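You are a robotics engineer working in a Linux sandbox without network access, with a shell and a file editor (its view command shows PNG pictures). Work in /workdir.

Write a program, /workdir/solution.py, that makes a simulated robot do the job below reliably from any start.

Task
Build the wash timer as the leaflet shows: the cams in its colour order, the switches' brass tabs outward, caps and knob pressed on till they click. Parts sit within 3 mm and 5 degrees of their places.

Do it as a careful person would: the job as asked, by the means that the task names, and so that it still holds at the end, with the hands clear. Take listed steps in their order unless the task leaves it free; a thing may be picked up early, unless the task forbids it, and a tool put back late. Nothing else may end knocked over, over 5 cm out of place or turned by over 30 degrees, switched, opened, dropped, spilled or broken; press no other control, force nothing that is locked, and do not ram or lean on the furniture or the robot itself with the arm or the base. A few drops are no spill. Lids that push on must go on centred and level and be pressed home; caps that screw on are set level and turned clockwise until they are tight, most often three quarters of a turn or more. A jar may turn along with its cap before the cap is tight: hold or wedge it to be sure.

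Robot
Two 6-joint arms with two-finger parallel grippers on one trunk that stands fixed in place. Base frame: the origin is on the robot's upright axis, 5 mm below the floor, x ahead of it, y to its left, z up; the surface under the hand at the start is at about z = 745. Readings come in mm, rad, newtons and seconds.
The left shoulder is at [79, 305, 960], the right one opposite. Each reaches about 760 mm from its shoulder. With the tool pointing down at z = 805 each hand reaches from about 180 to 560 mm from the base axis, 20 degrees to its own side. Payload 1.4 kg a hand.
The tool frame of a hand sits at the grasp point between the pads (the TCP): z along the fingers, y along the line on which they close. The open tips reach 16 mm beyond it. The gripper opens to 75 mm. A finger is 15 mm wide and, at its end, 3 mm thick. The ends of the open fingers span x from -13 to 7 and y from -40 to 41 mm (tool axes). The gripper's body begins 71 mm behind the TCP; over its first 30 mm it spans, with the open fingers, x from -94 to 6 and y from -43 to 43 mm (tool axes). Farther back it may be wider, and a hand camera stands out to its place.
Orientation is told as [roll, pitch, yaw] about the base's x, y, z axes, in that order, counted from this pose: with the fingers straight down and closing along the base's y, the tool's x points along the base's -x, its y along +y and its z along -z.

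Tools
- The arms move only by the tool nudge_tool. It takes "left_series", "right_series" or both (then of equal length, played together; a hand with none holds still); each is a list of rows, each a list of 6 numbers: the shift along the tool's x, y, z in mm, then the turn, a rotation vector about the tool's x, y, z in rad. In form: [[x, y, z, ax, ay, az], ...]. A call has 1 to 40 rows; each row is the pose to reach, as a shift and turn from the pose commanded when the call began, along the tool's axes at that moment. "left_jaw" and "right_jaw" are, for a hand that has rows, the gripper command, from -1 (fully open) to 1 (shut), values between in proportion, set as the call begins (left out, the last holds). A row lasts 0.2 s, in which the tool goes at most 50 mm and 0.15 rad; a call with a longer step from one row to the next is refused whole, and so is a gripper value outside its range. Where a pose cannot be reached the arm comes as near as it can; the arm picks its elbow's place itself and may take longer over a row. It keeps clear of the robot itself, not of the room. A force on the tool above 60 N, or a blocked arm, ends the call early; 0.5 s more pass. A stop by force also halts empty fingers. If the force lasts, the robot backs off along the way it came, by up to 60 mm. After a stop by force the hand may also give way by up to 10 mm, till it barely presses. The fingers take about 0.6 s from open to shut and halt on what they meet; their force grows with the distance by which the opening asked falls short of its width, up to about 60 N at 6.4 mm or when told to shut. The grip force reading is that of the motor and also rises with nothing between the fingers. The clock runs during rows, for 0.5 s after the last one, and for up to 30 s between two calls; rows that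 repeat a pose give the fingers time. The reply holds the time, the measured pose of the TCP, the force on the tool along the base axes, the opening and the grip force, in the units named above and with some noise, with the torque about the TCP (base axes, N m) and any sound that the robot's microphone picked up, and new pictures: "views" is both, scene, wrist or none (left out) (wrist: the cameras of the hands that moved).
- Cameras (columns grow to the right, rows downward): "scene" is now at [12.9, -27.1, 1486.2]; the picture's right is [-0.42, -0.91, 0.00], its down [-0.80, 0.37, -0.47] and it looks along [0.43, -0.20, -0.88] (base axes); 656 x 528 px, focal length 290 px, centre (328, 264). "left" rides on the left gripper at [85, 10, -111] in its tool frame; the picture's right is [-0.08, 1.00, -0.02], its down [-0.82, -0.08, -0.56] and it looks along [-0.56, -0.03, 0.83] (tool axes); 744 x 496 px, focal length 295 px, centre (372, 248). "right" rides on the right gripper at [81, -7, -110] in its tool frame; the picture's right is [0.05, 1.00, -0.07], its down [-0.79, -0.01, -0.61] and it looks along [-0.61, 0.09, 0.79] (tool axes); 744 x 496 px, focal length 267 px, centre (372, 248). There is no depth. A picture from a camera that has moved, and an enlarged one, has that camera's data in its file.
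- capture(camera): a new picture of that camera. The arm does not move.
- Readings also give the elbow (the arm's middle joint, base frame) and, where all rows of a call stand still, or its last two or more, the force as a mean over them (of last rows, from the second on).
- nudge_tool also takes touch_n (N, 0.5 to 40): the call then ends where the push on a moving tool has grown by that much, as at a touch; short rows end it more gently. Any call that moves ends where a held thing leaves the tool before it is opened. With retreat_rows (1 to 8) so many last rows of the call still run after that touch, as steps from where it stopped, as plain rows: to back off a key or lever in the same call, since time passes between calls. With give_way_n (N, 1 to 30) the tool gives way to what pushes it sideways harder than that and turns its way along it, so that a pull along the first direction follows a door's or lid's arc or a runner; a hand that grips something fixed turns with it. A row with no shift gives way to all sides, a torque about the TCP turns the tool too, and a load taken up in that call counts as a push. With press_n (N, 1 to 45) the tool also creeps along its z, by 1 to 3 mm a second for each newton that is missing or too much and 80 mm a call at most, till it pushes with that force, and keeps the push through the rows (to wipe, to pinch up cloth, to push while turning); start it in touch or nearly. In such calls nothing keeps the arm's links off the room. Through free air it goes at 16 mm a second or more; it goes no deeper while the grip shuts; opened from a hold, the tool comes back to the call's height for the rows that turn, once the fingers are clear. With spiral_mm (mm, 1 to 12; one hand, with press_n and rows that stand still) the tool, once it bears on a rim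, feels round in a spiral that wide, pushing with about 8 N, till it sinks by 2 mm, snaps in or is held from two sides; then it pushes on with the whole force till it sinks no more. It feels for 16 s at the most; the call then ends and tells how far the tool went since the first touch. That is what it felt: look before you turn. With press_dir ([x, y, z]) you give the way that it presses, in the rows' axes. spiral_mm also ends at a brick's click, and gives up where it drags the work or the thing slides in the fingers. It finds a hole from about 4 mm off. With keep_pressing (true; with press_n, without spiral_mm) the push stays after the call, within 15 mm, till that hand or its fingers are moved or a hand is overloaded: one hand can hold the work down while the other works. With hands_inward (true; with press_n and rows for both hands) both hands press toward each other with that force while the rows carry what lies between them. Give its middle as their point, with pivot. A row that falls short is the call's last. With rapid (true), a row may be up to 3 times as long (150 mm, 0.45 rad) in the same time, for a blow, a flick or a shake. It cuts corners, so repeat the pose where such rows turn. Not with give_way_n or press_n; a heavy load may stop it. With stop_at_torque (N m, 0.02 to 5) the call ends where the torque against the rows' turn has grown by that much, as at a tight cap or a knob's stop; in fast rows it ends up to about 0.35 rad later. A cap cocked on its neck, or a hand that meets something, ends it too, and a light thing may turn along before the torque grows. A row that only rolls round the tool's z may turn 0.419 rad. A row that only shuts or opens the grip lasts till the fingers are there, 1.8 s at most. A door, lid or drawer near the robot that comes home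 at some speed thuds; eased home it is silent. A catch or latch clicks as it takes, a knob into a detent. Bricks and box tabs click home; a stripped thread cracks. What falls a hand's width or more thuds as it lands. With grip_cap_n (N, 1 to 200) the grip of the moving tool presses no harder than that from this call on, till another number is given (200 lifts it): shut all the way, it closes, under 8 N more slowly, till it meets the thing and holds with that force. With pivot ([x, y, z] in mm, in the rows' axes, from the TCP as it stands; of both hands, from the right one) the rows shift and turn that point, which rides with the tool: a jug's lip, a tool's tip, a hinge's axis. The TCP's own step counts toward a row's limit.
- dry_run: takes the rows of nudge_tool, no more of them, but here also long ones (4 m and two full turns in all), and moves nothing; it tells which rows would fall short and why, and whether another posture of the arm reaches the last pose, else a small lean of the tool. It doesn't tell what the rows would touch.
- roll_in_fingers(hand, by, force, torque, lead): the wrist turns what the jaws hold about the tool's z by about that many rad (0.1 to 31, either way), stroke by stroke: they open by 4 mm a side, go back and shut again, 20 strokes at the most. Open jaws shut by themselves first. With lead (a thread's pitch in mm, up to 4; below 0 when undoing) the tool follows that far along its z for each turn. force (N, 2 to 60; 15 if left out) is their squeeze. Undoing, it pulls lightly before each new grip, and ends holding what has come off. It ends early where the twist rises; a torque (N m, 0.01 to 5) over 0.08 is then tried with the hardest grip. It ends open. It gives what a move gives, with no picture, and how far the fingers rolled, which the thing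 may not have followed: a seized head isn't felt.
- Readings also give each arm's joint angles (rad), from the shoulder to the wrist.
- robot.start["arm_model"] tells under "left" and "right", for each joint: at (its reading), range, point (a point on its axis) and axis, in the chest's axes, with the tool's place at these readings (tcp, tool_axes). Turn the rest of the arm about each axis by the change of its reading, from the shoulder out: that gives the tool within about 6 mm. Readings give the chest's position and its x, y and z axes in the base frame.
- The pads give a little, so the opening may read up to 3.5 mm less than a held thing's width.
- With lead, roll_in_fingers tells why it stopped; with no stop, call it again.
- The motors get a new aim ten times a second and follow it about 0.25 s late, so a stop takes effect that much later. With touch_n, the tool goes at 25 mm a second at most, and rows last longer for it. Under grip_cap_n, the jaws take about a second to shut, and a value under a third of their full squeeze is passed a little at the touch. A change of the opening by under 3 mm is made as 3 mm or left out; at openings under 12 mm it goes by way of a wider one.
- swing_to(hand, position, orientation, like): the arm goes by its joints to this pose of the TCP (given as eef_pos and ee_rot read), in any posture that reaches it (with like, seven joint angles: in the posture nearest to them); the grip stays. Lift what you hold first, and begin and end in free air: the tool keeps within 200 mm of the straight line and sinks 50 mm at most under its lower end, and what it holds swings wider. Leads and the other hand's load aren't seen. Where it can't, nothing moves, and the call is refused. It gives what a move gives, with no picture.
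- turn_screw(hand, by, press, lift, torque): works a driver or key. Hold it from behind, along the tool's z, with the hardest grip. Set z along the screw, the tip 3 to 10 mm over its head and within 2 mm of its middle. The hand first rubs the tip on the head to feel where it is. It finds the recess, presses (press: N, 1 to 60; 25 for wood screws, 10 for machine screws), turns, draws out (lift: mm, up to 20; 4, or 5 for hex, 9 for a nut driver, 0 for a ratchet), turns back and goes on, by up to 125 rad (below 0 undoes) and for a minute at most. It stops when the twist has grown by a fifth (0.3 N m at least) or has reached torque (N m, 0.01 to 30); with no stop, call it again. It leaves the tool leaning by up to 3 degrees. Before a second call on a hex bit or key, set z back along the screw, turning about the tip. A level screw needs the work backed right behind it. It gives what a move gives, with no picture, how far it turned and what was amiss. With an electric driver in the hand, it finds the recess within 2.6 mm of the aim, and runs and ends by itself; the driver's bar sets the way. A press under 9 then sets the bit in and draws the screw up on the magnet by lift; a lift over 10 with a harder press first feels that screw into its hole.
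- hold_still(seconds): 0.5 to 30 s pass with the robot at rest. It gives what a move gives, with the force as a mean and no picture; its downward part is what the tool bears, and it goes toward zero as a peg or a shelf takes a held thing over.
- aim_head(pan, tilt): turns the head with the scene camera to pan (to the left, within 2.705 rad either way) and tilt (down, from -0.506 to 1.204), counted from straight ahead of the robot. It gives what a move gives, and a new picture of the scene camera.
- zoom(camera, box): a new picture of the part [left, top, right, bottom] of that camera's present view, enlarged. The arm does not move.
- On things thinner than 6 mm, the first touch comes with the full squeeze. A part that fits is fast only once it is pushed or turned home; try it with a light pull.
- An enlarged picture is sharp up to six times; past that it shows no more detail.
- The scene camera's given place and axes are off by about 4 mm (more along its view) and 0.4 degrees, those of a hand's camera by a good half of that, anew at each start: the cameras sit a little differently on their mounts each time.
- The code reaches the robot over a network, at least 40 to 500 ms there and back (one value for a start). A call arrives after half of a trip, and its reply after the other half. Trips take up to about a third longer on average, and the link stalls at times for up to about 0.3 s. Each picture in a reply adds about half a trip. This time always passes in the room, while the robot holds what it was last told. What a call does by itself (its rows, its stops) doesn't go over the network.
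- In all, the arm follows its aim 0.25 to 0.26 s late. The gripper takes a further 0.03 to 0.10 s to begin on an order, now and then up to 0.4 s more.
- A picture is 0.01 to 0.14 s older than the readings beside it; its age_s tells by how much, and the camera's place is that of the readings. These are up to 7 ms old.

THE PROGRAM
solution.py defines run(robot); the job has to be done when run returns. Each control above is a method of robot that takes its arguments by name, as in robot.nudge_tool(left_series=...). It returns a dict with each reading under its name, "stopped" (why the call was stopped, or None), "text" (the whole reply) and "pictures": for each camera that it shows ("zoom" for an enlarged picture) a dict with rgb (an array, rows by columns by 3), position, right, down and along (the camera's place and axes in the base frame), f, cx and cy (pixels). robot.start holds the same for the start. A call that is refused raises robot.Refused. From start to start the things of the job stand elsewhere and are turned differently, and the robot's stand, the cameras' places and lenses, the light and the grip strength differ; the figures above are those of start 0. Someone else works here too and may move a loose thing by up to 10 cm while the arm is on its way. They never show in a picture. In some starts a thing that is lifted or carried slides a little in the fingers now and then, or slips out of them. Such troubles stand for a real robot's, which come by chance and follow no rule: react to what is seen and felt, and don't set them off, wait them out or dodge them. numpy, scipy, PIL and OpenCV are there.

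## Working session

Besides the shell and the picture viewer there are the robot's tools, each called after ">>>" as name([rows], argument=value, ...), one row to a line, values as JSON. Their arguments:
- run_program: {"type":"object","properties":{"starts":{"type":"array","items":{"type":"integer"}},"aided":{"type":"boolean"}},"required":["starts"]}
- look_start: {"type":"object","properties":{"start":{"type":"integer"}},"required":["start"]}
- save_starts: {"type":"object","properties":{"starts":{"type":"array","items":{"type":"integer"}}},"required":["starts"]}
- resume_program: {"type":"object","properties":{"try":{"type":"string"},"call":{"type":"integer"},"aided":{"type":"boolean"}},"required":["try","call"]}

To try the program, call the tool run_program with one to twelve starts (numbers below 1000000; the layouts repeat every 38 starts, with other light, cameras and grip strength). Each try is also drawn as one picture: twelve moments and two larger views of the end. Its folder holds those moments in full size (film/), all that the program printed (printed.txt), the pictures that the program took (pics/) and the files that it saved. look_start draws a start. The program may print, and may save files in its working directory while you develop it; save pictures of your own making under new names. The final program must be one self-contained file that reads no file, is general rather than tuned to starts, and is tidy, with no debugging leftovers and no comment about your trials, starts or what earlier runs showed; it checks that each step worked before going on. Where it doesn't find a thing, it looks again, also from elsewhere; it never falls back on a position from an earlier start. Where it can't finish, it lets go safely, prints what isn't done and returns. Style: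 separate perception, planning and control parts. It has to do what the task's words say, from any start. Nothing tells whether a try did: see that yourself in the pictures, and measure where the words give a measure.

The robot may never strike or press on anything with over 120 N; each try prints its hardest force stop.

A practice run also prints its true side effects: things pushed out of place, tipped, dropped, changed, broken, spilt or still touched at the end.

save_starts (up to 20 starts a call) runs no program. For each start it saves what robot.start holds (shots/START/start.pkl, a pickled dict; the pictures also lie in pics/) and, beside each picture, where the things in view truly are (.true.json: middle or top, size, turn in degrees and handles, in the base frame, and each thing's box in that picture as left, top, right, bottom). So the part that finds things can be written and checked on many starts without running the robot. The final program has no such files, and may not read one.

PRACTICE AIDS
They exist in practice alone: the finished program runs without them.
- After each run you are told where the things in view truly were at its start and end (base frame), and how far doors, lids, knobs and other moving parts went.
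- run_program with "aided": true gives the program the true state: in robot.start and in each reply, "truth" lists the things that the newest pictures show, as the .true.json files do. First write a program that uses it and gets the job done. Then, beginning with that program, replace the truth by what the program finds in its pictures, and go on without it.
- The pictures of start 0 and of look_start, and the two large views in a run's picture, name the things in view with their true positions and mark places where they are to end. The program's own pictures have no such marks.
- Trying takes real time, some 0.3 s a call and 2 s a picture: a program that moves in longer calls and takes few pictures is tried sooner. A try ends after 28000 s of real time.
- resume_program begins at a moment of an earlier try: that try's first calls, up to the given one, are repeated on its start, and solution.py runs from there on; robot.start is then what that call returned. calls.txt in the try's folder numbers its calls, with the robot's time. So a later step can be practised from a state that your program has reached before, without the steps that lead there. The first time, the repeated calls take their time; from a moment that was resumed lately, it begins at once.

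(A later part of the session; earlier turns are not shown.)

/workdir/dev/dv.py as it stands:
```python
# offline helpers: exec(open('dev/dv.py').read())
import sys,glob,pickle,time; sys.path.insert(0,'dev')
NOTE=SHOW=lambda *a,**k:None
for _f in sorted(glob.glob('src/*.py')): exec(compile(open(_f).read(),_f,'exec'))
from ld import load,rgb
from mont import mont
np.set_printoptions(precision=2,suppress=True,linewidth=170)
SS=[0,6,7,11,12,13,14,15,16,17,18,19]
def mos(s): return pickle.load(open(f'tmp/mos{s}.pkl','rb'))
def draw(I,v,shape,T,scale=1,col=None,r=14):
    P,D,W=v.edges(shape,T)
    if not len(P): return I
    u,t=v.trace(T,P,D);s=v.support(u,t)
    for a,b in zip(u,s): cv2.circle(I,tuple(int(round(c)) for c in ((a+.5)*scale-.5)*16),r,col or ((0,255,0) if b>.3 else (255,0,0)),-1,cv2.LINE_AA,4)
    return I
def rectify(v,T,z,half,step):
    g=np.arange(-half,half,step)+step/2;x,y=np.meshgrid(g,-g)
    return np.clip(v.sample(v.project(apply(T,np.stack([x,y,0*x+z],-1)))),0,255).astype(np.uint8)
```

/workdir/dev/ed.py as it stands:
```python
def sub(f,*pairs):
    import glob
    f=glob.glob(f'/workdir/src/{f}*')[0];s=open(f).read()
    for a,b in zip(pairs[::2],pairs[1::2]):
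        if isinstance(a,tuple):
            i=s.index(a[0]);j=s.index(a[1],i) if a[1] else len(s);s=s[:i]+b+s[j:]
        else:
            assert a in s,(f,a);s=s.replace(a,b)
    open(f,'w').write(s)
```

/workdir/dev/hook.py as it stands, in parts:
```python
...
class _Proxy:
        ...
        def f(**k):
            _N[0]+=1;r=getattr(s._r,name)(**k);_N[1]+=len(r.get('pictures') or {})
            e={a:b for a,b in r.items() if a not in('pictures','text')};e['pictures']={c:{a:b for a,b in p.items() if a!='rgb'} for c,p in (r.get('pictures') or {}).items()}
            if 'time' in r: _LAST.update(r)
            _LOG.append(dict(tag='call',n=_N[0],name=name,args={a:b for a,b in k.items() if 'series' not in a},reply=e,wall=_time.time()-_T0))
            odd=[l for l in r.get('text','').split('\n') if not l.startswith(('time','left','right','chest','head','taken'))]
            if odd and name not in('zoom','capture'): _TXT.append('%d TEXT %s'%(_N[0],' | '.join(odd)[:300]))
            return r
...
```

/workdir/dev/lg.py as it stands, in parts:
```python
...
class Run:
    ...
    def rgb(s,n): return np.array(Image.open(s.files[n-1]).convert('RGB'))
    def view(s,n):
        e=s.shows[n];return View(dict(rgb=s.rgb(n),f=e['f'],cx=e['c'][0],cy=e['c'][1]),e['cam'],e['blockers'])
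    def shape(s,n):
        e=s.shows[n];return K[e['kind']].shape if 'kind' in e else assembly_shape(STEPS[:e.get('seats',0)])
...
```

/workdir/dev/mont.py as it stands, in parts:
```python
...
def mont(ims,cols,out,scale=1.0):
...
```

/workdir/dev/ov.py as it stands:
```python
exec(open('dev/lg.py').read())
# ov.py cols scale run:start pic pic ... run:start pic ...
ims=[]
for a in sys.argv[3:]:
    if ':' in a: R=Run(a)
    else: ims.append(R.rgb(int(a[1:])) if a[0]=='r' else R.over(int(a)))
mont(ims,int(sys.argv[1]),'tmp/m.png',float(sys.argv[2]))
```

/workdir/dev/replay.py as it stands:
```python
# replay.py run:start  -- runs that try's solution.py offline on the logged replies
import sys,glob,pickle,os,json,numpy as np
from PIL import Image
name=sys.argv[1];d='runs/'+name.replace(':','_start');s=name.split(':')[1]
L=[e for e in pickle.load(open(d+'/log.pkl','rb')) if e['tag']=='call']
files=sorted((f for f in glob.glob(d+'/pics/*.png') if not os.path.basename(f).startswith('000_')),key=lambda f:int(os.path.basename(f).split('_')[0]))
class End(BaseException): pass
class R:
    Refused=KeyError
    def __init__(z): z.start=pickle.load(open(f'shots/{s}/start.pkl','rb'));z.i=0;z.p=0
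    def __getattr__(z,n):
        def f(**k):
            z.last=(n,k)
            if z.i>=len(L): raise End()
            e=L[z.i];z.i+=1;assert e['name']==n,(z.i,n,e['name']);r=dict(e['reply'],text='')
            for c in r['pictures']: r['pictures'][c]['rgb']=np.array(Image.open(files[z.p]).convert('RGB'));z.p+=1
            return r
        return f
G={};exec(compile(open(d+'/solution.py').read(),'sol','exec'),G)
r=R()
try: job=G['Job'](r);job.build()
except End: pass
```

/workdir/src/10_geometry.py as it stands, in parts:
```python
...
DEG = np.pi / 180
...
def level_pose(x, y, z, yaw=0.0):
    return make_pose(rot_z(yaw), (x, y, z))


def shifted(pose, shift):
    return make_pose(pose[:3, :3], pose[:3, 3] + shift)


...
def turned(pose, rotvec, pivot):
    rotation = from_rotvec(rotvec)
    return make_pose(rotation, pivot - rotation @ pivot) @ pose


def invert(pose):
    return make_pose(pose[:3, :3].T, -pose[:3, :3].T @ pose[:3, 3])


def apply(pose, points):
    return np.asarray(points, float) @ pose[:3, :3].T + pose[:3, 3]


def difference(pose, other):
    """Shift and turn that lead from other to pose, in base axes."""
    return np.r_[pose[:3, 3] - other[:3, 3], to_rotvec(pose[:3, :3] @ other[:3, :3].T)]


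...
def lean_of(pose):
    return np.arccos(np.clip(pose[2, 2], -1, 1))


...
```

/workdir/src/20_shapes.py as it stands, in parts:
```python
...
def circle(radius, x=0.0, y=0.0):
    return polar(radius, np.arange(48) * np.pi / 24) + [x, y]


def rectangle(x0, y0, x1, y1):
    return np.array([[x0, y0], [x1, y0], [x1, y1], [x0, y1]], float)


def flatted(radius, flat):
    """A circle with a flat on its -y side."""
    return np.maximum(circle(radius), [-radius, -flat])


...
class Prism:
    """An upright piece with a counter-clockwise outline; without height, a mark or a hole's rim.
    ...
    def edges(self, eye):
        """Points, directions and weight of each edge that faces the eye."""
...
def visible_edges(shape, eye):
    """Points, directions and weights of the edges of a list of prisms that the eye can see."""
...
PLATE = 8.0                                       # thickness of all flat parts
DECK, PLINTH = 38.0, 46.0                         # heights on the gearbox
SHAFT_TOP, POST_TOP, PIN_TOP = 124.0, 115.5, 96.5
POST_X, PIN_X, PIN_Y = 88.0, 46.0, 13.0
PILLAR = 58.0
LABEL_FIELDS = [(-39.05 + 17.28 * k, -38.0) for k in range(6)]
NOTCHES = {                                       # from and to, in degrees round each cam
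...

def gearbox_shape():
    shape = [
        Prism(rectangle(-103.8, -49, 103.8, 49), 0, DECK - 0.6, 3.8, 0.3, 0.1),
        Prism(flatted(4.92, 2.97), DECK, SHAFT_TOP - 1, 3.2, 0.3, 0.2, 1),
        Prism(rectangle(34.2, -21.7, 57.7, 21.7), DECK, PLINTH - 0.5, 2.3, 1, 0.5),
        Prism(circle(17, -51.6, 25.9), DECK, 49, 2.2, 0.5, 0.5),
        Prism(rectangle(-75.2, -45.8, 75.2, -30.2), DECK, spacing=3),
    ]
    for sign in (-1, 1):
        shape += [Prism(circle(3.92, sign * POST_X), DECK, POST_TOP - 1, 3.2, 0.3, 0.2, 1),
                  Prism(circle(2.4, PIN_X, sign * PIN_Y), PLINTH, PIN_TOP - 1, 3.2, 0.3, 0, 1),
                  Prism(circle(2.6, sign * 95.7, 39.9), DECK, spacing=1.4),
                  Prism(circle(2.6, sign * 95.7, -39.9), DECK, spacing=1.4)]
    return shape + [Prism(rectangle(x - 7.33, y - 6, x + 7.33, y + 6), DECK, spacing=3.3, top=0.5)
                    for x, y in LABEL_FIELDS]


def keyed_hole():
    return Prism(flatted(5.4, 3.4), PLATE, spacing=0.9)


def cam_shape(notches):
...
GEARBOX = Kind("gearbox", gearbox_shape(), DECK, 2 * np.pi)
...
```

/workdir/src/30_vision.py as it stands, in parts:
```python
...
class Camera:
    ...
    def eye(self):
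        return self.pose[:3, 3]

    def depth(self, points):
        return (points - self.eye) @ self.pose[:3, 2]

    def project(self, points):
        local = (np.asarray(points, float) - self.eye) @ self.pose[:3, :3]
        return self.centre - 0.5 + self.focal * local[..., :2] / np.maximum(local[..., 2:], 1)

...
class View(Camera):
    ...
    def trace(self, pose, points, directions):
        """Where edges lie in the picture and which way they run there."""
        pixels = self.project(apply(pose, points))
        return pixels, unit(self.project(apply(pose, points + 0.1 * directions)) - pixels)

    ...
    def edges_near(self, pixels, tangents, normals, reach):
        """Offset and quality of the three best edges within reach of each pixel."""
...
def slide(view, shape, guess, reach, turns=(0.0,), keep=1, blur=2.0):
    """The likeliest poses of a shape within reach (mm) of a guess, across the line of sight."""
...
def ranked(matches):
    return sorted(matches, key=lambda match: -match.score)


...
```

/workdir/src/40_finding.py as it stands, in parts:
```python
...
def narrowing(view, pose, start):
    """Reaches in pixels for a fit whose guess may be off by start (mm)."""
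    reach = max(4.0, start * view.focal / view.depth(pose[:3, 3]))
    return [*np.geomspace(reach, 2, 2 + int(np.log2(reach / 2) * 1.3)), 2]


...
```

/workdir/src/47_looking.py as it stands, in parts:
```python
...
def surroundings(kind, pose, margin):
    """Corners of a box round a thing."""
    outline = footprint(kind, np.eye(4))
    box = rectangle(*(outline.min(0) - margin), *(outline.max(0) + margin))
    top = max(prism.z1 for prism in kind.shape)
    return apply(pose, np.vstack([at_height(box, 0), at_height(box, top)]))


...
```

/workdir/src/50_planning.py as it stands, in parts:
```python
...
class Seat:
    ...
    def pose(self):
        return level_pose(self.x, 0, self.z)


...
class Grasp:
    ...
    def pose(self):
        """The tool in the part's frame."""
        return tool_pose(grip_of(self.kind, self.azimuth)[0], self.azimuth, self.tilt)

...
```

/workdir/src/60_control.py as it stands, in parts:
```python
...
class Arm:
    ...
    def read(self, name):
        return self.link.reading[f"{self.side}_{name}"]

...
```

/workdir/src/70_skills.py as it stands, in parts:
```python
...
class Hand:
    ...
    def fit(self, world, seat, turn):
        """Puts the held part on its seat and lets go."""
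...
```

```bash
cd /workdir
cat dev/t6.py; grep -v "^[0-9]*   (" runs/010_start12/notes.txt | sed -n 1,60p | cut -c1-150; python3 dev/ov.py 2 1 010:12 143 144 145 139
```

```text
exec(open('dev/lg.py').read())
for r in sys.argv[1:]:
  R=Run(r)
  for e in R.tag('sightings'):
    m,w=ArmModel(Kinematics(e['side']),e['mount']).fitted_to(e['sightings']);print(r,e['side'],w,m.sag/DEG)
    if w>6:
      for q,c in e['sightings']: print('   ',q,difference(m.tool(q),c@invert(m.mount))/[1,1,1,DEG,DEG,DEG])
19 survey g=0.93 n=20 of=20
37 calibrated n=9 worst=2.79 zeros=[0.59 -0.68 0.69 -1.14 1.88 1.01] shift=[1.37 -6.51 0.85] mount=[-4.50 -0.45 1.63]
40 unmoved score=0.91 d=[-0.06 -0.09 0.13 -0.01 -0.00 -0.00]
58 calibrated n=9 worst=4.34 zeros=[-0.17 0.27 -0.44 0.21 0.42 1.97] shift=[-3.29 -6.61 1.42] mount=[-3.07 -3.10 1.59]
61 unmoved score=0.91 d=[-0.11 -0.10 0.19 -0.01 -0.00 -0.00]
61 move kind=ratchet wheel side=left tilt=10.00 cost=0.27 stop=False
63 seen d=[-0.85 1.45 -0.21 0.11 -0.13 119.9]
63 move kind=ratchet wheel side=left tilt=10.00 cost=0.27 stop=False
65 seen d=[-0.69 2.12 0.02 0.09 0.17 -0.15]
67 seen2 d=[0.82 -0.19 1.25 0.14 -0.14 -0.10] miss=[0.95 0.92 1.70 0.03 -0.02 0.23]
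68 down miss=[1.54 1.16 2.60 0.11 -0.24 0.26]
71 taken w=47.20 d=[-1.44 -0.24 -1.19 0.08 -0.16 -0.03]
74 gearbox d=[0.48 -0.61 -1.48 -0.06 -0.03 0.04]
76 aim miss=[-0.03 0.17 -3.99 -0.17 -0.24 -0.01] left=[0.77 -0.07 0.01 -0.01] trim=[-0.17 0.04 -0.02]
78 aim miss=[-0.10 0.34 -3.71 -0.15 -0.25 -0.09] left=[0.66 0.11 0.01 -0.09] trim=[-0.12 0.08 -0.10]
80 aim miss=[-0.53 0.39 -3.84 -0.18 -0.12 -0.04] left=[0.25 0.16 0.01 -0.04] trim=[-0.04 0.06 -0.05]
81 tap depth=6 at=[-1.29 0.69 -6.26 0.32 -0.99 -0.16]
83 tapped kind=ratchet wheel at=[-0.83 0.90 -3.82 0.30 -0.86 0.12]
84 lowered at=[-0.23 0.27 5.58 0.11 0.04 -0.13]
88 seated score=0.95 at=[-0.47 -0.20 1.32 -0.12 0.10 -0.16]
88 move kind=switch side=right tilt=10.00 cost=2.06 stop=True
91 seen d=[-1.45 -0.27 -1.45 0.49 0.61 0.21]
93 seen2 d=[-0.72 0.80 -0.79 0.17 0.54 0.29] miss=[0.09 0.77 -0.81 0.40 0.69 0.34]
94 down miss=[1.11 0.85 -0.87 0.07 -0.35 -0.20]
97 taken w=43.30 d=[-1.06 -0.11 1.26 -0.47 -0.86 -0.75]
100 set d=[-0.35 1.75 -1.97 0.17 -0.08 0.19]
102 move kind=switch side=left tilt=10.00 cost=0.02 stop=False
106 seen d=[1.30 -5.39 0.66 0.24 -0.45 -0.17]
108 seen2 d=[0.83 -0.69 0.91 -0.19 -0.30 -0.15] miss=[0.41 1.38 -1.68 0.20 -0.19 -0.05]
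110 down miss=[-0.36 -2.01 2.07 -0.22 -0.11 -0.05]
113 taken w=43.30 d=[-1.26 0.08 -1.93 -0.26 0.75 -0.26]
116 gearbox d=[-1.54 0.53 0.89 -0.03 0.24 -0.02]
118 aim miss=[0.34 0.01 -6.05 -0.03 -0.18 -0.29] left=[2.12 -0.41 0.03 -0.29] trim=[-0.45 -0.03 -0.29]
120 aim miss=[-1.71 0.21 -6.16 -0.02 0.19 0.21] left=[0.10 -0.20 0.00 0.21] trim=[-0.05 -0.01 0.22]
121 tap depth=6 at=[-1.79 0.93 -4.62 0.49 -0.83 -0.61]
123 tapped kind=switch at=[-1.05 0.57 -6.20 0.42 -0.53 0.05]
124 lowered at=[-1.37 -0.40 -0.31 -0.08 0.54 -0.21]
128 seated score=0.90 at=[-0.12 -0.53 -0.74 0.04 -1.17 -0.78]
128 move kind=red cam side=left tilt=42.00 cost=3.76 stop=True
130 seen d=[-3.53 2.07 -0.30 0.58 0.31 0.00]
132 seen2 d=[1.32 -1.01 1.58 -0.11 -0.16 -0.48] miss=[0.60 -1.13 0.62 -0.36 0.20 -0.45]
133 down miss=[-0.19 -0.94 0.80 -0.19 0.20 -0.12]
136 taken w=42.10 d=[1.13 -0.20 -0.41 0.26 0.38 0.41]
139 set d=[3.68 -4.34 0.77 -0.87 -0.16 0.26]
141 move kind=red cam side=left tilt=10.00 cost=0.15 stop=False
143 seen d=[0.18 -1.55 1.61 -0.44 0.29 0.92]
145 seen2 d=[0.90 0.86 -0.26 -0.08 -0.06 -0.18] miss=[-1.97 0.95 0.10 -0.07 -0.15 -0.27]
146 down miss=[-1.07 0.66 1.92 0.34 0.03 -0.00]
149 taken w=43.30 d=[-0.83 -0.24 -1.43 -0.06 0.05 -0.34]
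152 gearbox d=[1.48 -0.34 1.17 -0.12 -0.05 0.03]
154 aim miss=[-0.53 1.79 -8.70 -0.05 -0.16 0.10] left=[1.14 1.30 0.01 0.10] trim=[-0.16 0.50 0.01]
156 aim miss=[-1.50 1.21 -8.82 -0.27 0.00 0.04] left=[0.21 0.72 0.00 0.04] trim=[0.00 0.24 0.00]
158 aim miss=[-1.48 1.09 -8.67 -0.24 0.14 0.09] left=[0.19 0.60 0.00 0.09] trim=[-0.00 0.21 0.06]
160 aim miss=[-1.90 -0.13 -8.83 -0.66 0.14 -0.05] left=[-0.21 -0.63 -0.01 -0.05] trim=[0.01 -0.21 -0.01]
161 tap depth=6 at=[0.86 -2.56 -5.45 0.42 -1.57 0.46]
163 tapped kind=red cam at=[0.14 -1.11 -5.10 0.29 -1.59 0.02]
164 lowered at=[-0.80 0.49 0.58 0.27 -0.20 0.04]
168 seated score=1.00 at=[-0.53 -0.19 -0.06 -0.04 -0.01 0.11]
168 move kind=switch side=right tilt=10.00 cost=2.06 stop=True
171 seen d=[-1.51 -0.67 -2.40 0.67 0.53 0.40]
```

View /workdir/tmp/m.png

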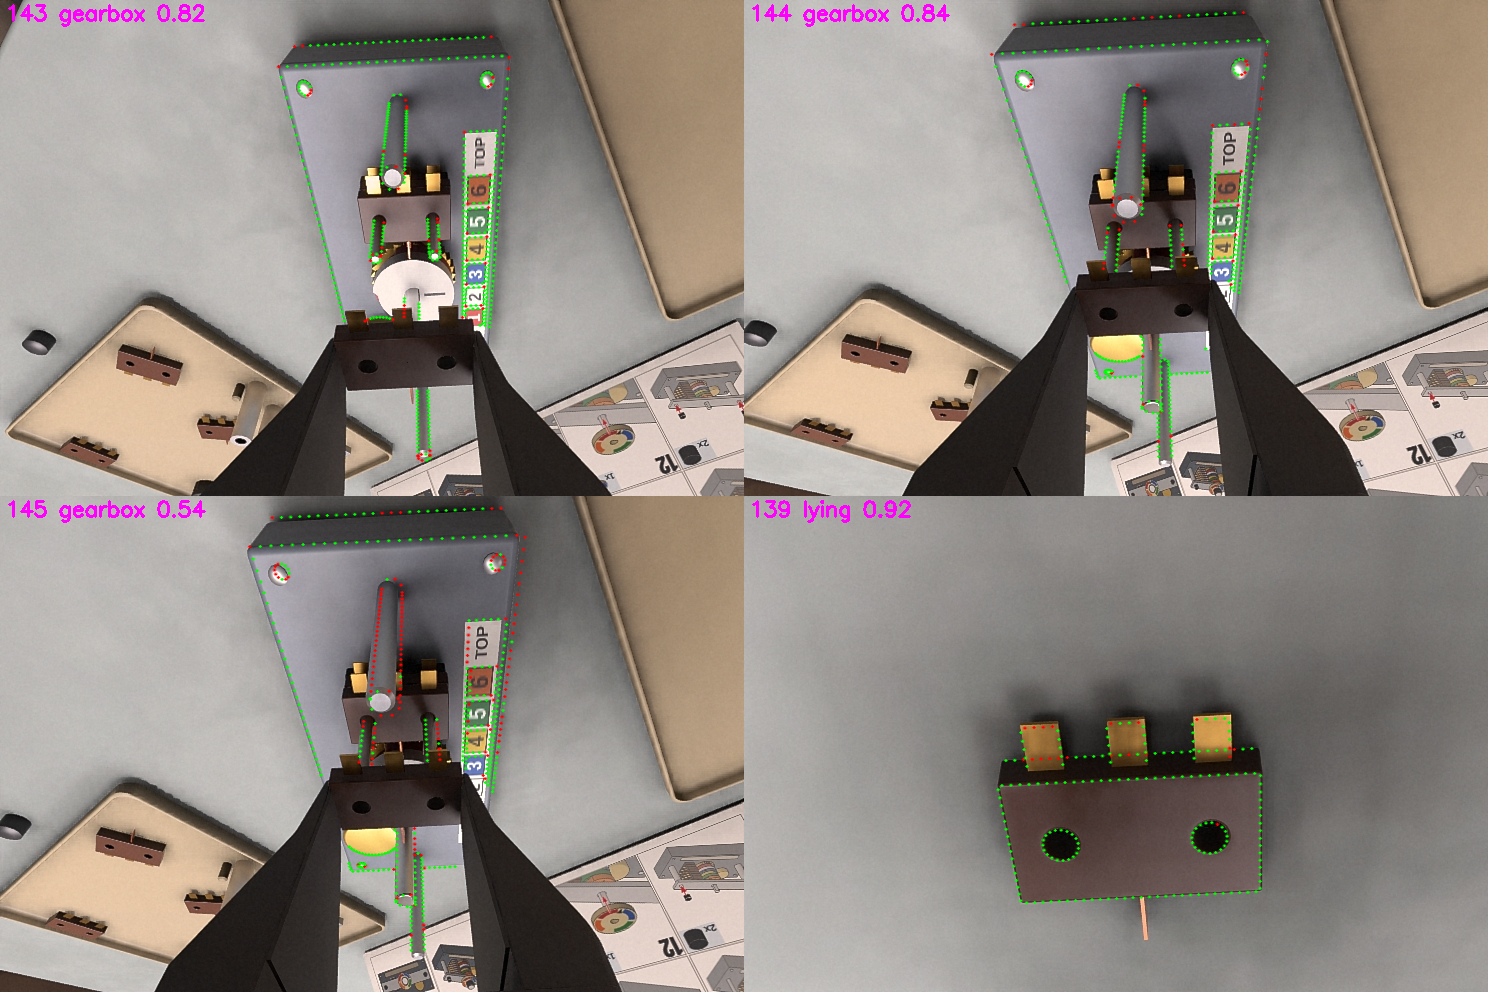

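```bash
cd /workdir && cat > dev/t7.py <<'EOF'
exec(open('dev/lg.py').read())
rng=np.random.default_rng(0)
def lock(view,shape,guess,reach,freedom,turns=(0.0,)):
    scale=view.focal/view.depth(apply(guess,[0,0,DECK]))
    starts=[guess]+slide(view,shape,guess,reach,turns,len(turns),round(max(2,reach*scale/30),0))
    best=ranked(fit(view,shape,each,freedom,narrowing(view,each,start)) for each in starts for start in (2,6))[0]
    for _ in range(2):
        again=ranked(fit(view,shape,each,freedom,(6,4,3,2,2)) for each in [best.pose]+slide(view,shape,best.pose,4))[0]
        if again.score<best.score+0.01: return max(again,best,key=lambda m:m.score-0.02*(m is best))
        best=again
    return best
for r in ('010:12','010:13','010:19','009:0'):
  R=Run(r);out=[]
  for n,e in R.shows.items():
    if e['what']=='gearbox' and n%2:
        v=R.view(n);sh=R.shape(n);t=time.time();m=lock(v,sh,e['guess'],6,[5,5,5,.005,.005,.05]);t=time.time()-t
        g=shifted(turned(e['guess'],rng.normal(size=3)*[.004,.004,.01],e['guess'][:3,3]),rng.normal(size=3)*2)
        m2=lock(v,sh,g,6,[5,5,5,.005,.005,.05]);m3=fit(v,sh,m.pose,[5,5,5,.05,.05,.05],(3,2,2,2))
        top=level_pose(0,0,124)
        print(r,n,'%.2f %.2f %.2f %.2f t%.1f'%(e['score'],m.score,m2.score,m3.score,t),difference(m.pose@top,e['pose']@top)[:3],difference(m2.pose@top,m.pose@top)[:3],difference(m3.pose@top,m.pose@top)[:3],'%.2f'%(lean_of(m3.pose)/DEG))
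EOF
python3 dev/t7.py
```

```text
010:12 41 0.85 0.86 0.84 0.86 t0.2 [-0.01  0.02 -0.18] [0.06 0.04 2.87] [-0.06  0.09 -0.25] 0.28
010:12 43 0.86 0.84 0.84 0.83 t0.1 [ 0.03 -0.03 -0.16] [ 0.02 -0.05  0.08] [ 0.01  0.02 -0.02] 0.35
010:12 47 0.82 0.84 0.85 0.83 t0.2 [-0.11  0.1   1.77] [-0.1   0.37  0.06] [-0.03  0.1  -0.05] 0.52
010:12 57 0.88 0.87 0.87 0.88 t0.2 [0.01 0.1  0.42] [ 0.08 -0.11 -0.02] [ 0.16 -0.21  0.04] 0.55
010:12 59 0.87 0.85 0.84 0.86 t0.2 [-0.03  0.05  0.09] [ 0.01 -0.03  0.07] [-0.   -0.    0.06] 0.37
010:12 61 0.75 0.81 0.84 0.82 t0.2 [ 0.58 -0.88  0.14] [ 0.04 -0.03 -0.14] [-0.02 -0.   -0.  ] 0.06
010:12 73 0.87 0.86 0.85 0.87 t0.2 [-0.02  0.   -0.04] [-0.    0.01 -0.  ] [-0.02 -0.   -0.02] 0.19
010:12 75 0.86 0.87 0.86 0.86 t0.2 [-0.02  0.01 -0.07] [ 0.11 -0.04  0.27] [-0.04  0.   -0.06] 0.29
010:12 79 0.87 0.88 0.88 0.88 t0.2 [-0.01 -0.03 -0.1 ] [ 0.13 -0.05  0.11] [-0.01 -0.   -0.02] 0.14
010:12 89 0.86 0.85 0.83 0.83 t0.2 [-0.11  0.28  0.39] [-0.21  0.39  0.07] [-0.17  0.34  0.12] 0.33
010:12 91 0.84 0.87 0.87 0.87 t0.2 [-0.28  0.45  0.45] [-0.2   0.2  -0.37] [ 0.09 -0.06  0.1 ] 0.34
010:12 93 0.80 0.87 0.85 0.87 t0.1 [ 0.48 -0.63 -0.3 ] [-0.05  0.05  0.15] [ 0.01 -0.02 -0.05] 0.14
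010:12 95 0.85 0.84 0.83 0.85 t0.2 [-0.04  0.06  0.05] [-0.03  0.01  0.06] [-0.02  0.02 -0.02] 0.20
010:12 97 0.84 0.87 0.84 0.85 t0.2 [-0.33  0.45  0.35] [ 0.17 -0.17  0.13] [ 0.09 -0.09  0.05] 0.23
010:12 99 0.78 0.86 0.86 0.86 t0.2 [ 0.76 -0.99 -0.39] [-0.01  0.01 -0.05] [-0.03  0.02 -0.01] 0.25
010:12 125 0.87 0.89 0.88 0.89 t0.2 [ 0.06  0.1  -0.11] [ 0.01 -0.01  0.01] [ 0.01  0.02 -0.02] 0.36
010:12 127 0.87 0.87 0.86 0.87 t0.2 [ 0.01  0.   -0.  ] [-0.01 -0.01  0.01] [ 0.01  0.01 -0.  ] 0.26
010:12 129 0.86 0.86 0.86 0.87 t0.2 [ 0.01  0.   -0.  ] [-0.02 -0.01  0.  ] [ 0.  0. -0.] 0.27
010:12 133 0.85 0.85 0.85 0.85 t0.2 [-0.02  0.03 -0.01] [ 0.04  0.1  -0.09] [ 0.    0.01 -0.  ] 0.42
010:12 143 0.82 0.84 0.84 0.82 t0.2 [ 0.09 -0.14  0.02] [ 0.14 -0.28 -0.18] [-0.37  0.64  0.39] 0.42
010:12 145 0.54 0.86 0.83 0.83 t0.2 [ 0.46 -1.5  -1.13] [ 0.07 -0.09  0.13] [ 0.07 -0.09  0.11] 0.21
009:0 61 0.90 0.89 0.89 0.89 t0.1 [ 0.02 -0.04  0.04] [0.03 0.14 0.01] [ 0.01 -0.04  0.03] 0.29
009:0 63 0.90 0.89 0.89 0.90 t0.1 [-0.01  0.02 -0.01] [0.02 0.   0.02] [-0.03  0.02 -0.05] 0.17
009:0 65 0.76 0.86 0.85 0.88 t0.1 [0.59 0.87 1.34] [ 0.38  0.54 -0.2 ] [-0.09  0.02 -0.21] 0.32
009:0 67 0.81 0.89 0.89 0.86 t0.1 [ 1.14  1.11 -0.76] [ 0.   -0.02  0.01] [ 0.04 -0.09  0.03] 0.23
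009:0 73 0.90 0.90 0.90 0.90 t0.1 [-0.05 -0.08 -0.02] [0.05 0.06 0.04] [-0.18 -0.25 -0.15] 0.37
009:0 75 0.91 0.92 0.89 0.91 t0.1 [0.07 0.1  0.13] [-0.12 -0.16 -0.31] [0.39 0.43 0.47] 0.57
009:0 89 0.92 0.92 0.92 0.92 t0.1 [-0.   -0.08  0.01] [ 0.01  0.03 -0.01] [-0.06 -0.1  -0.03] 0.26
009:0 91 0.90 0.91 0.90 0.91 t0.1 [-0.03  0.   -0.05] [-0.06 -0.22  0.09] [-0.07  0.   -0.05] 0.25
```

```bash
cd /workdir && cat > dev/t8.py <<'EOF'
exec(open('dev/t7.py').read().split("for r in")[0])
R=Run('010:12');ims=[]
for n,box in ((41,None),(145,None)):
    e=R.shows[n];v=R.view(n);sh=R.shape(n);m=lock(v,sh,e['guess'],6,[5,5,5,.005,.005,.05])
    u=v.project(surroundings(GEARBOX,m.pose,0)[:4]);lo=np.clip(u.min(0)-40,0,v.size).astype(int)
    I=cv2.resize(R.rgb(n),None,fx=2,fy=2,interpolation=cv2.INTER_CUBIC);I=draw(I,v,sh,m.pose,2,r=12)
    ims.append(np.ascontiguousarray(I[:,360:1120]))
mont(ims,2,'tmp/m.png',1)
EOF
python3 dev/t8.py
```

```text
(no output)
```

View /workdir/tmp/m.png

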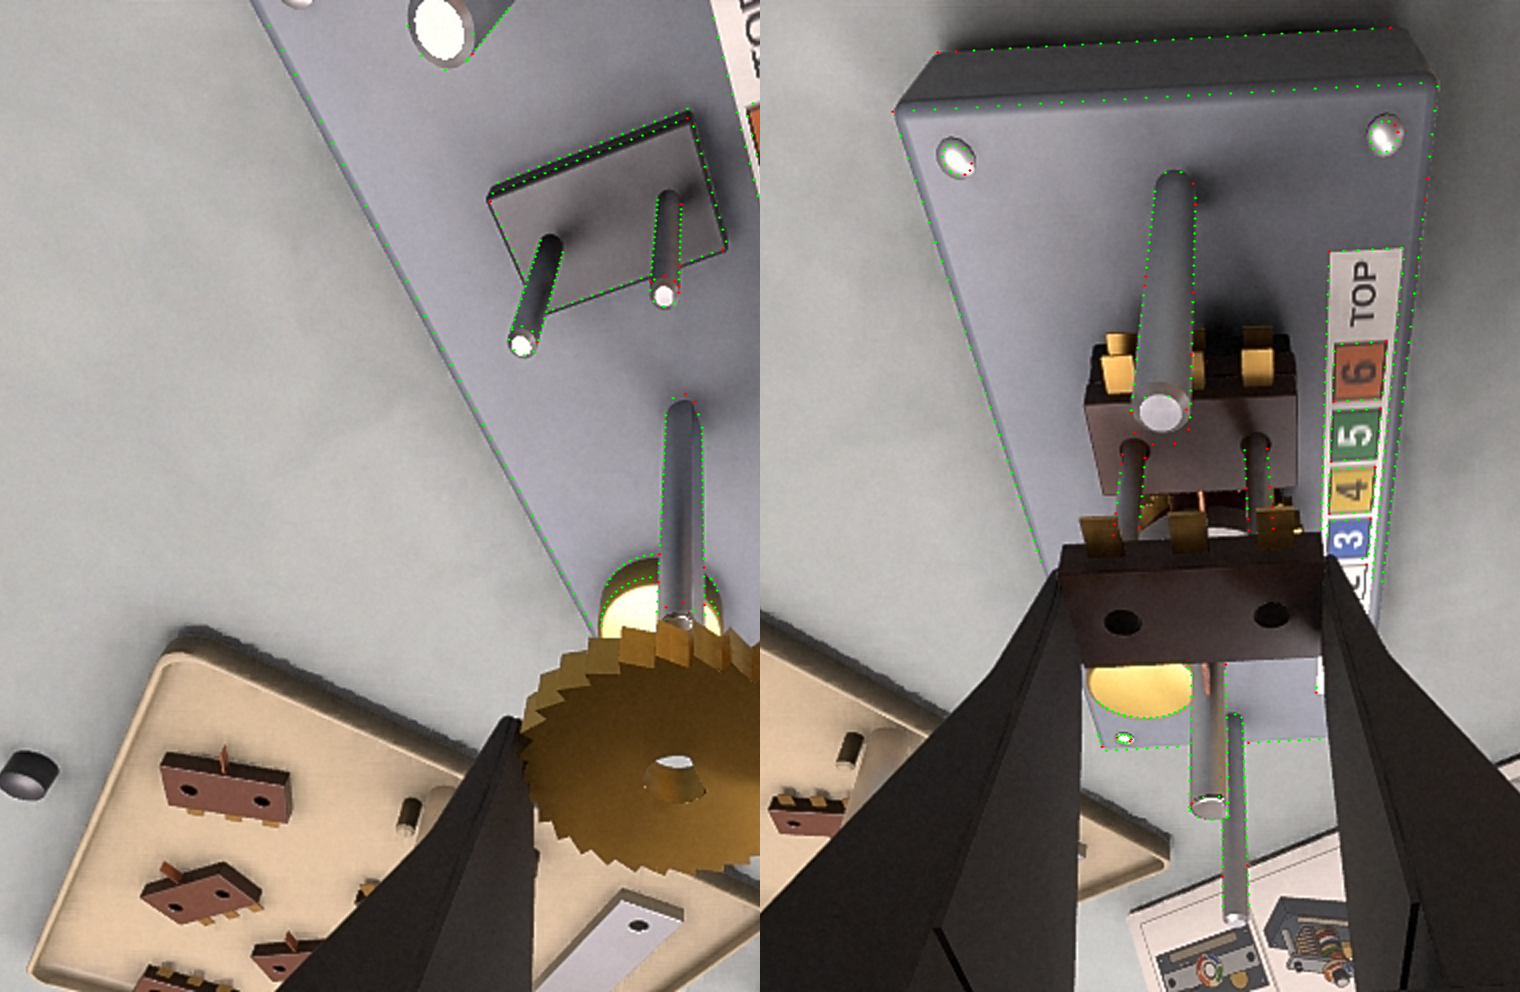

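```bash
cd /workdir && cat > dev/ba.py <<'EOF'
# bundle adjustment of a parametric shape over logged pictures
exec(open('dev/lg.py').read())
def bundle(make,P,items,freedom,rounds=5,reach=2.5):
    """make(P,item)->shape ; items: dicts view,pose,guess"""
    names=list(P)
    for it in range(rounds):
        H=np.eye(len(names))*3;g=np.zeros(len(names));sc=[]
        for x in items:
            v=x['view'];sh=make(P,x);m=fit(v,sh,x['pose'],freedom,(3,2,2,2));x['pose']=T=m.pose;sc.append(m.score);x['score']=m.score
            p,d,w=v.edges(sh,T);u,t=v.trace(T,p,d);nr=t[:,::-1]*[1,-1];off,q=v.edges_near(u,t,nr,reach)
            tr=q/(1+(off/1.0)**2)**2;b=np.arange(len(p)),tr.argmax(1);r=off[b];W=tr[b]*w
            J=[]
            for k in range(6):
                e=np.eye(6)[k]*(1e-2 if k<3 else 1e-4);J.append(((v.project(apply(shifted(turned(T,e[3:],T[:3,3]),e[:3]),p))-u)*nr).sum(1)/e[k])
            from scipy.spatial import cKDTree
            for k in names:
                p2=visible_edges(make({**P,k:P[k]+1e-3},x),apply(invert(T),v.eye))[0];dd,ii=cKDTree(p2).query(p)
                J.append(np.where(dd<.01,((v.project(apply(T,p2[ii]))-u)*nr).sum(1)/1e-3,0))
            J=np.array(J).T;A=J.T@(J*W[:,None]);bb=J.T@(W*r);A[:6,:6]+=np.diag(.1/np.square(freedom));S=np.linalg.solve(A[:6,:6],A[:6,6:])
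            H+=A[6:,6:]-A[6:,:6]@S;g+=bb[6:]-S.T@bb[:6]
        st=np.linalg.solve(H,g);P={k:P[k]+1.3*s for k,s in zip(names,st)}
        print('%.3f'%np.mean(sc),' '.join('%s=%.2f'%kv for kv in P.items()) if it in(rounds-1,rounds//2) else '',flush=True)
    return P
EOF
cat > dev/ba1.py <<'EOF'
exec(open('dev/ba.py').read());exec(open('dev/t7.py').read().split("for r in")[0])
def make(P,x):
    g=type('o',(),P)
    shape=[Prism(rectangle(-g.bx,-g.by,g.bx,g.by),0,DECK-.6,3.8,.2,.1),
      Prism(flatted(g.sr,g.sf),DECK,g.st-1,3.2,.3,.2,1),Prism(flatted(g.sr2,g.sf2),g.st,spacing=1.5),
      Prism(rectangle(g.p0,-g.py,g.p1,g.py),DECK,g.pz,2.3,1,.5),
      Prism(circle(g.gr,g.gx,g.gy),DECK,g.gz,2.2,0,.5),Prism(circle(g.gr2,g.gx,g.gy),g.gz,spacing=2.2),
      Prism(rectangle(g.l0,g.l1,g.l2,g.l3),g.lz,spacing=3)]
    for s in(-1,1):
        shape+=[Prism(circle(g.pr,s*88),DECK,g.pt-1,3.2,.3,.2,1),Prism(circle(g.pr2,s*88),g.pt,spacing=1.2),
          Prism(circle(g.nr,46,s*13),PLINTH,g.nt-1,3.2,0,0,1),Prism(circle(g.nr2,46,s*13),g.nt,spacing=1),
          Prism(circle(g.cr,s*g.cx,g.cy),g.cz,spacing=2,top=.5),Prism(circle(g.cr,s*g.cx,-g.cy),g.cz,spacing=2,top=.5)]
    shape+=[Prism(rectangle(g.f0+g.fd*k-g.fw,g.f1,g.f0+g.fd*k+g.fw,g.f3),g.lz,spacing=3.3,top=.5) for k in range(6)]
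    return shape+x['more']
P=dict(bx=103.8,by=49,sr=4.92,sf=2.97,st=124,sr2=4.2,sf2=2.3,p0=34.2,p1=57.7,py=21.7,pz=45.5,gr=17,gx=-51.6,gy=25.9,gz=50,gr2=16,l0=-75.2,l1=-45.8,l2=75.2,l3=-30.2,lz=38.2,pr=3.92,pt=115.5,pr2=3,nr=2.4,nt=96.5,nr2=1.7,cr=3,cx=95.7,cy=39.9,cz=38.3,f0=-39.05,fd=17.28,fw=7.33,f1=-44,f3=-32)
items=[]
for r in ('010:12','010:13','010:19','009:0','009:7'):
  R=Run(r)
  for n,e in R.shows.items():
    if e['what']=='gearbox' and n%2 or e['what']=='own' and n%3==0:
        v=R.view(n);sh=R.shape(n);m=lock(v,sh,e['pose'],6,[5,5,5,.02,.02,.05])
        if m.score>.75: items.append(dict(view=v,pose=m.pose,more=sh[len(GEARBOX.shape):],R=R,n=n))
print(len(items))
P=bundle(make,P,items,[5,5,5,.02,.02,.05],8)
ims=[]
for x in items:
    if x['n'] in(41,145) and '12' in x['R'].dir:
        I=cv2.resize(x['R'].rgb(x['n']),None,fx=2,fy=2,interpolation=cv2.INTER_CUBIC);I=draw(I,x['view'],make(P,x),x['pose'],2,r=12);ims.append(np.ascontiguousarray(I[:,600:1120]))
mont(ims,2,'tmp/m.png',1)
EOF
time python3 dev/ba1.py
```

```text
70
0.828 
0.860 
0.865 
0.870 
0.877 bx=103.77 by=49.18 sr=4.95 sf=2.98 st=123.61 sr2=4.36 sf2=1.97 p0=34.13 p1=57.56 py=21.92 pz=45.44 gr=18.02 gx=-51.92 gy=25.92 gz=49.26 gr2=16.84 l0=-75.16 l1=-45.62 l2=75.05 l3=-30.37 lz=38.09 pr=3.96 pt=114.84 pr2=2.83 nr=2.44 nt=95.55 nr2=1.54 cr=3.07 cx=96.02 cy=40.08 cz=38.38 f0=-39.00 fd=17.25 fw=7.52 f1=-44.06 f3=-31.93
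0.881 
0.880 
0.881 bx=103.78 by=49.31 sr=4.95 sf=3.00 st=123.63 sr2=4.42 sf2=1.99 p0=34.12 p1=57.56 py=21.93 pz=45.47 gr=18.00 gx=-51.91 gy=25.87 gz=49.16 gr2=16.94 l0=-75.18 l1=-45.62 l2=75.04 l3=-30.37 lz=38.11 pr=3.96 pt=114.53 pr2=2.83 nr=2.44 nt=95.63 nr2=1.54 cr=3.08 cx=96.02 cy=40.13 cz=38.42 f0=-39.02 fd=17.25 fw=7.51 f1=-44.06 f3=-31.93
real	1m39.327s
user	2m35.290s
sys	0m0.727s
```

```bash
cd /workdir && python3 - <<'EOF'
exec(open('dev/ed.py').read())
sub('20',('def gearbox_shape','def keyed_hole'),'''def gearbox_shape():
    shape = [
        Prism(rectangle(-103.8, -49.3, 103.8, 49.3), 0, DECK - 0.6, 3.8, 0.2, 0.1),
        Prism(flatted(4.95, 3.0), DECK, SHAFT_TOP - 1, 3.2, 0.3, 0.2, 1),
        Prism(flatted(4.2, 2.0), SHAFT_TOP, spacing=1.5, top=0.5),
        Prism(rectangle(34.1, -21.9, 57.6, 21.9), DECK, PLINTH - 0.5, 2.3, 1, 0.5),
        Prism(circle(18, -52, 26), DECK, 48.2, 2.2, 0, 0.5),
        Prism(circle(17, -52, 26), 49.2, spacing=2.2, top=0.5),
        Prism(rectangle(-75.1, -45.6, 75.1, -30.4), DECK + 0.1, spacing=3),
    ]
    for sign in (-1, 1):
        shape += [Prism(circle(3.96, sign * POST_X), DECK, POST_TOP - 1, 3.2, 0.3, 0.2, 1),
                  Prism(circle(2.85, sign * POST_X), POST_TOP, spacing=1.2),
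                  Prism(circle(2.44, PIN_X, sign * PIN_Y), PLINTH, PIN_TOP - 1, 3.2, 0, 0, 1),
                  Prism(circle(1.55, PIN_X, sign * PIN_Y), PIN_TOP, spacing=1)]
        shape += [Prism(circle(3.1, sign * 96, y), DECK + 0.4, top=0.5) for y in (-40, 40)]
    return shape + [Prism(rectangle(x - 7.5, y - 6.05, x + 7.5, y + 6.05), DECK + 0.1,
                          spacing=3.3, top=0.5) for x, y in LABEL_FIELDS]


''','124.0, 115.5, 96.5','123.7, 114.3, 95.7','-39.05 + 17.28','-39 + 17.25')
EOF
cat > dev/ba2.py <<'EOF'
exec(open('dev/ba.py').read())
def items_of(f):
    items=[]
    for r in sys.argv[1:]:
      R=Run(r)
      for n,e in R.shows.items():
        if 'kind' in e and f(e['kind']) and e['score']>.6: items.append(dict(view=R.view(n),pose=e['pose'],kind=e['kind'],R=R,n=n,what=e['what']))
    print(len(items));return items
def sw(P,x):
    g=type('o',(),P)
    return ([Prism(rectangle(-g.bx,-g.by,g.bx,g.by),g.z0,g.z1,1.5,1,.3)]+[Prism(circle(g.r,0,y),PLATE,spacing=1) for y in(-13,13)]
            +[Prism(rectangle(11,y-g.tw,g.tx,y+g.tw),g.tz,spacing=1.5,top=.3) for y in(-g.ty,0,g.ty)])
bundle(sw,dict(bx=11.9,by=21.9,z0=0,z1=7.8,r=3.1,tw=3,tx=20,tz=4.5,ty=14),items_of(lambda k:k=='switch'),[3,3,3,.01,.01,.05],6)
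def cam(P,x):
    g=type('o',(),P);o=K[x['kind']].shape[0].outline
    return [Prism(o,g.z0,PLATE,1.5,1,.3),Prism(flatted(g.r,g.f),g.hz,spacing=.9),Prism(rectangle(-g.w,g.y0,g.w,g.y1),g.lz,spacing=1.2)]
bundle(cam,dict(z0=0,r=5.4,f=3.4,hz=8,w=.8,y0=-18,y1=-6,lz=8),items_of(lambda k:'cam' in k),[3,3,3,.01,.01,.05],6)
EOF
python3 dev/ba2.py 010:12 009:0; grep -h "tapped\|held pic" runs/010_start12/notes.txt runs/009_start0/notes.txt | tr '\n' ' ' | sed 's/(held pic//g'
```

```text
34
0.909 
0.920 
0.940 
0.948 bx=11.70 by=21.91 z0=-0.06 z1=7.91 r=3.22 tw=3.04 tx=19.92 tz=4.61 ty=13.97
0.952 
0.955 bx=11.70 by=21.91 z0=-0.05 z1=7.93 r=3.24 tw=3.04 tx=20.02 tz=4.56 ty=13.99
31
0.983 
0.979 
0.979 
0.977 z0=0.00 r=5.35 f=3.37 hz=8.01 w=0.90 y0=-18.04 y1=-5.94 lz=8.13
0.977 
0.976 z0=0.00 r=5.35 f=3.37 hz=8.01 w=0.90 y0=-18.04 y1=-5.95 lz=8.13
71    39 score 0.95) 73    40 score 0.95) 82    45 score 0.97) 83 tapped kind=ratchet wheel at=[-0.83 0.90 -3.82 0.30 -0.86 0.12] 97    51 score 0.93) 99    52 score 0.99) 113    55 score 0.86) 115    56 score 0.84) 122    60 score 0.83) 123 tapped kind=switch at=[-1.05 0.57 -6.20 0.42 -0.53 0.05] 136    66 score 1.00) 138    67 score 1.00) 149    70 score 0.99) 151    71 score 1.00) 162    77 score 1.00) 163 tapped kind=red cam at=[0.14 -1.11 -5.10 0.29 -1.59 0.02] 178    83 score 0.89) 180    84 score 0.90) 193    87 score 0.88) 195    88 score 0.85) 207    94 score 0.86) 208 tapped kind=switch at=[1.98 0.69 -1.58 0.21 -0.80 0.27] 215    98 score 0.89) 216 tapped kind=switch at=[-1.15 0.54 -9.90 0.46 -0.87 0.28] 231    104 score 1.00) 233    105 score 0.97) 268    123 score 0.99) 270    124 score 0.96) 284    131 score 1.00) 285 tapped kind=white cam at=[0.40 0.27 -8.79 0.68 -1.39 -0.01] 300    137 score 0.87) 302    138 score 0.85) 314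    141 score 0.80) 316    142 score 0.84) 76    39 score 0.94) 79    40 score 0.94) 115    58 score 0.87) 117    59 score 0.86) 126    64 score 0.87) 127 tapped kind=ratchet wheel at=[-1.23 0.44 -5.08 0.31 1.17 0.19] 129    66 score 0.77) 140    70 score 0.90) 142    71 score 0.90) 154    77 score 0.93) 155 tapped kind=switch at=[-0.50 0.38 -9.67 0.93 0.62 0.21] 157    79 score 0.47) 173    83 score 0.98) 175    84 score 0.98) 189    87 score 0.99) 191    88 score 0.97) 201    93 score 0.95) 202 tapped kind=red cam at=[-0.23 0.37 -9.49 1.02 1.12 0.18] 204    95 score 0.85) 
```

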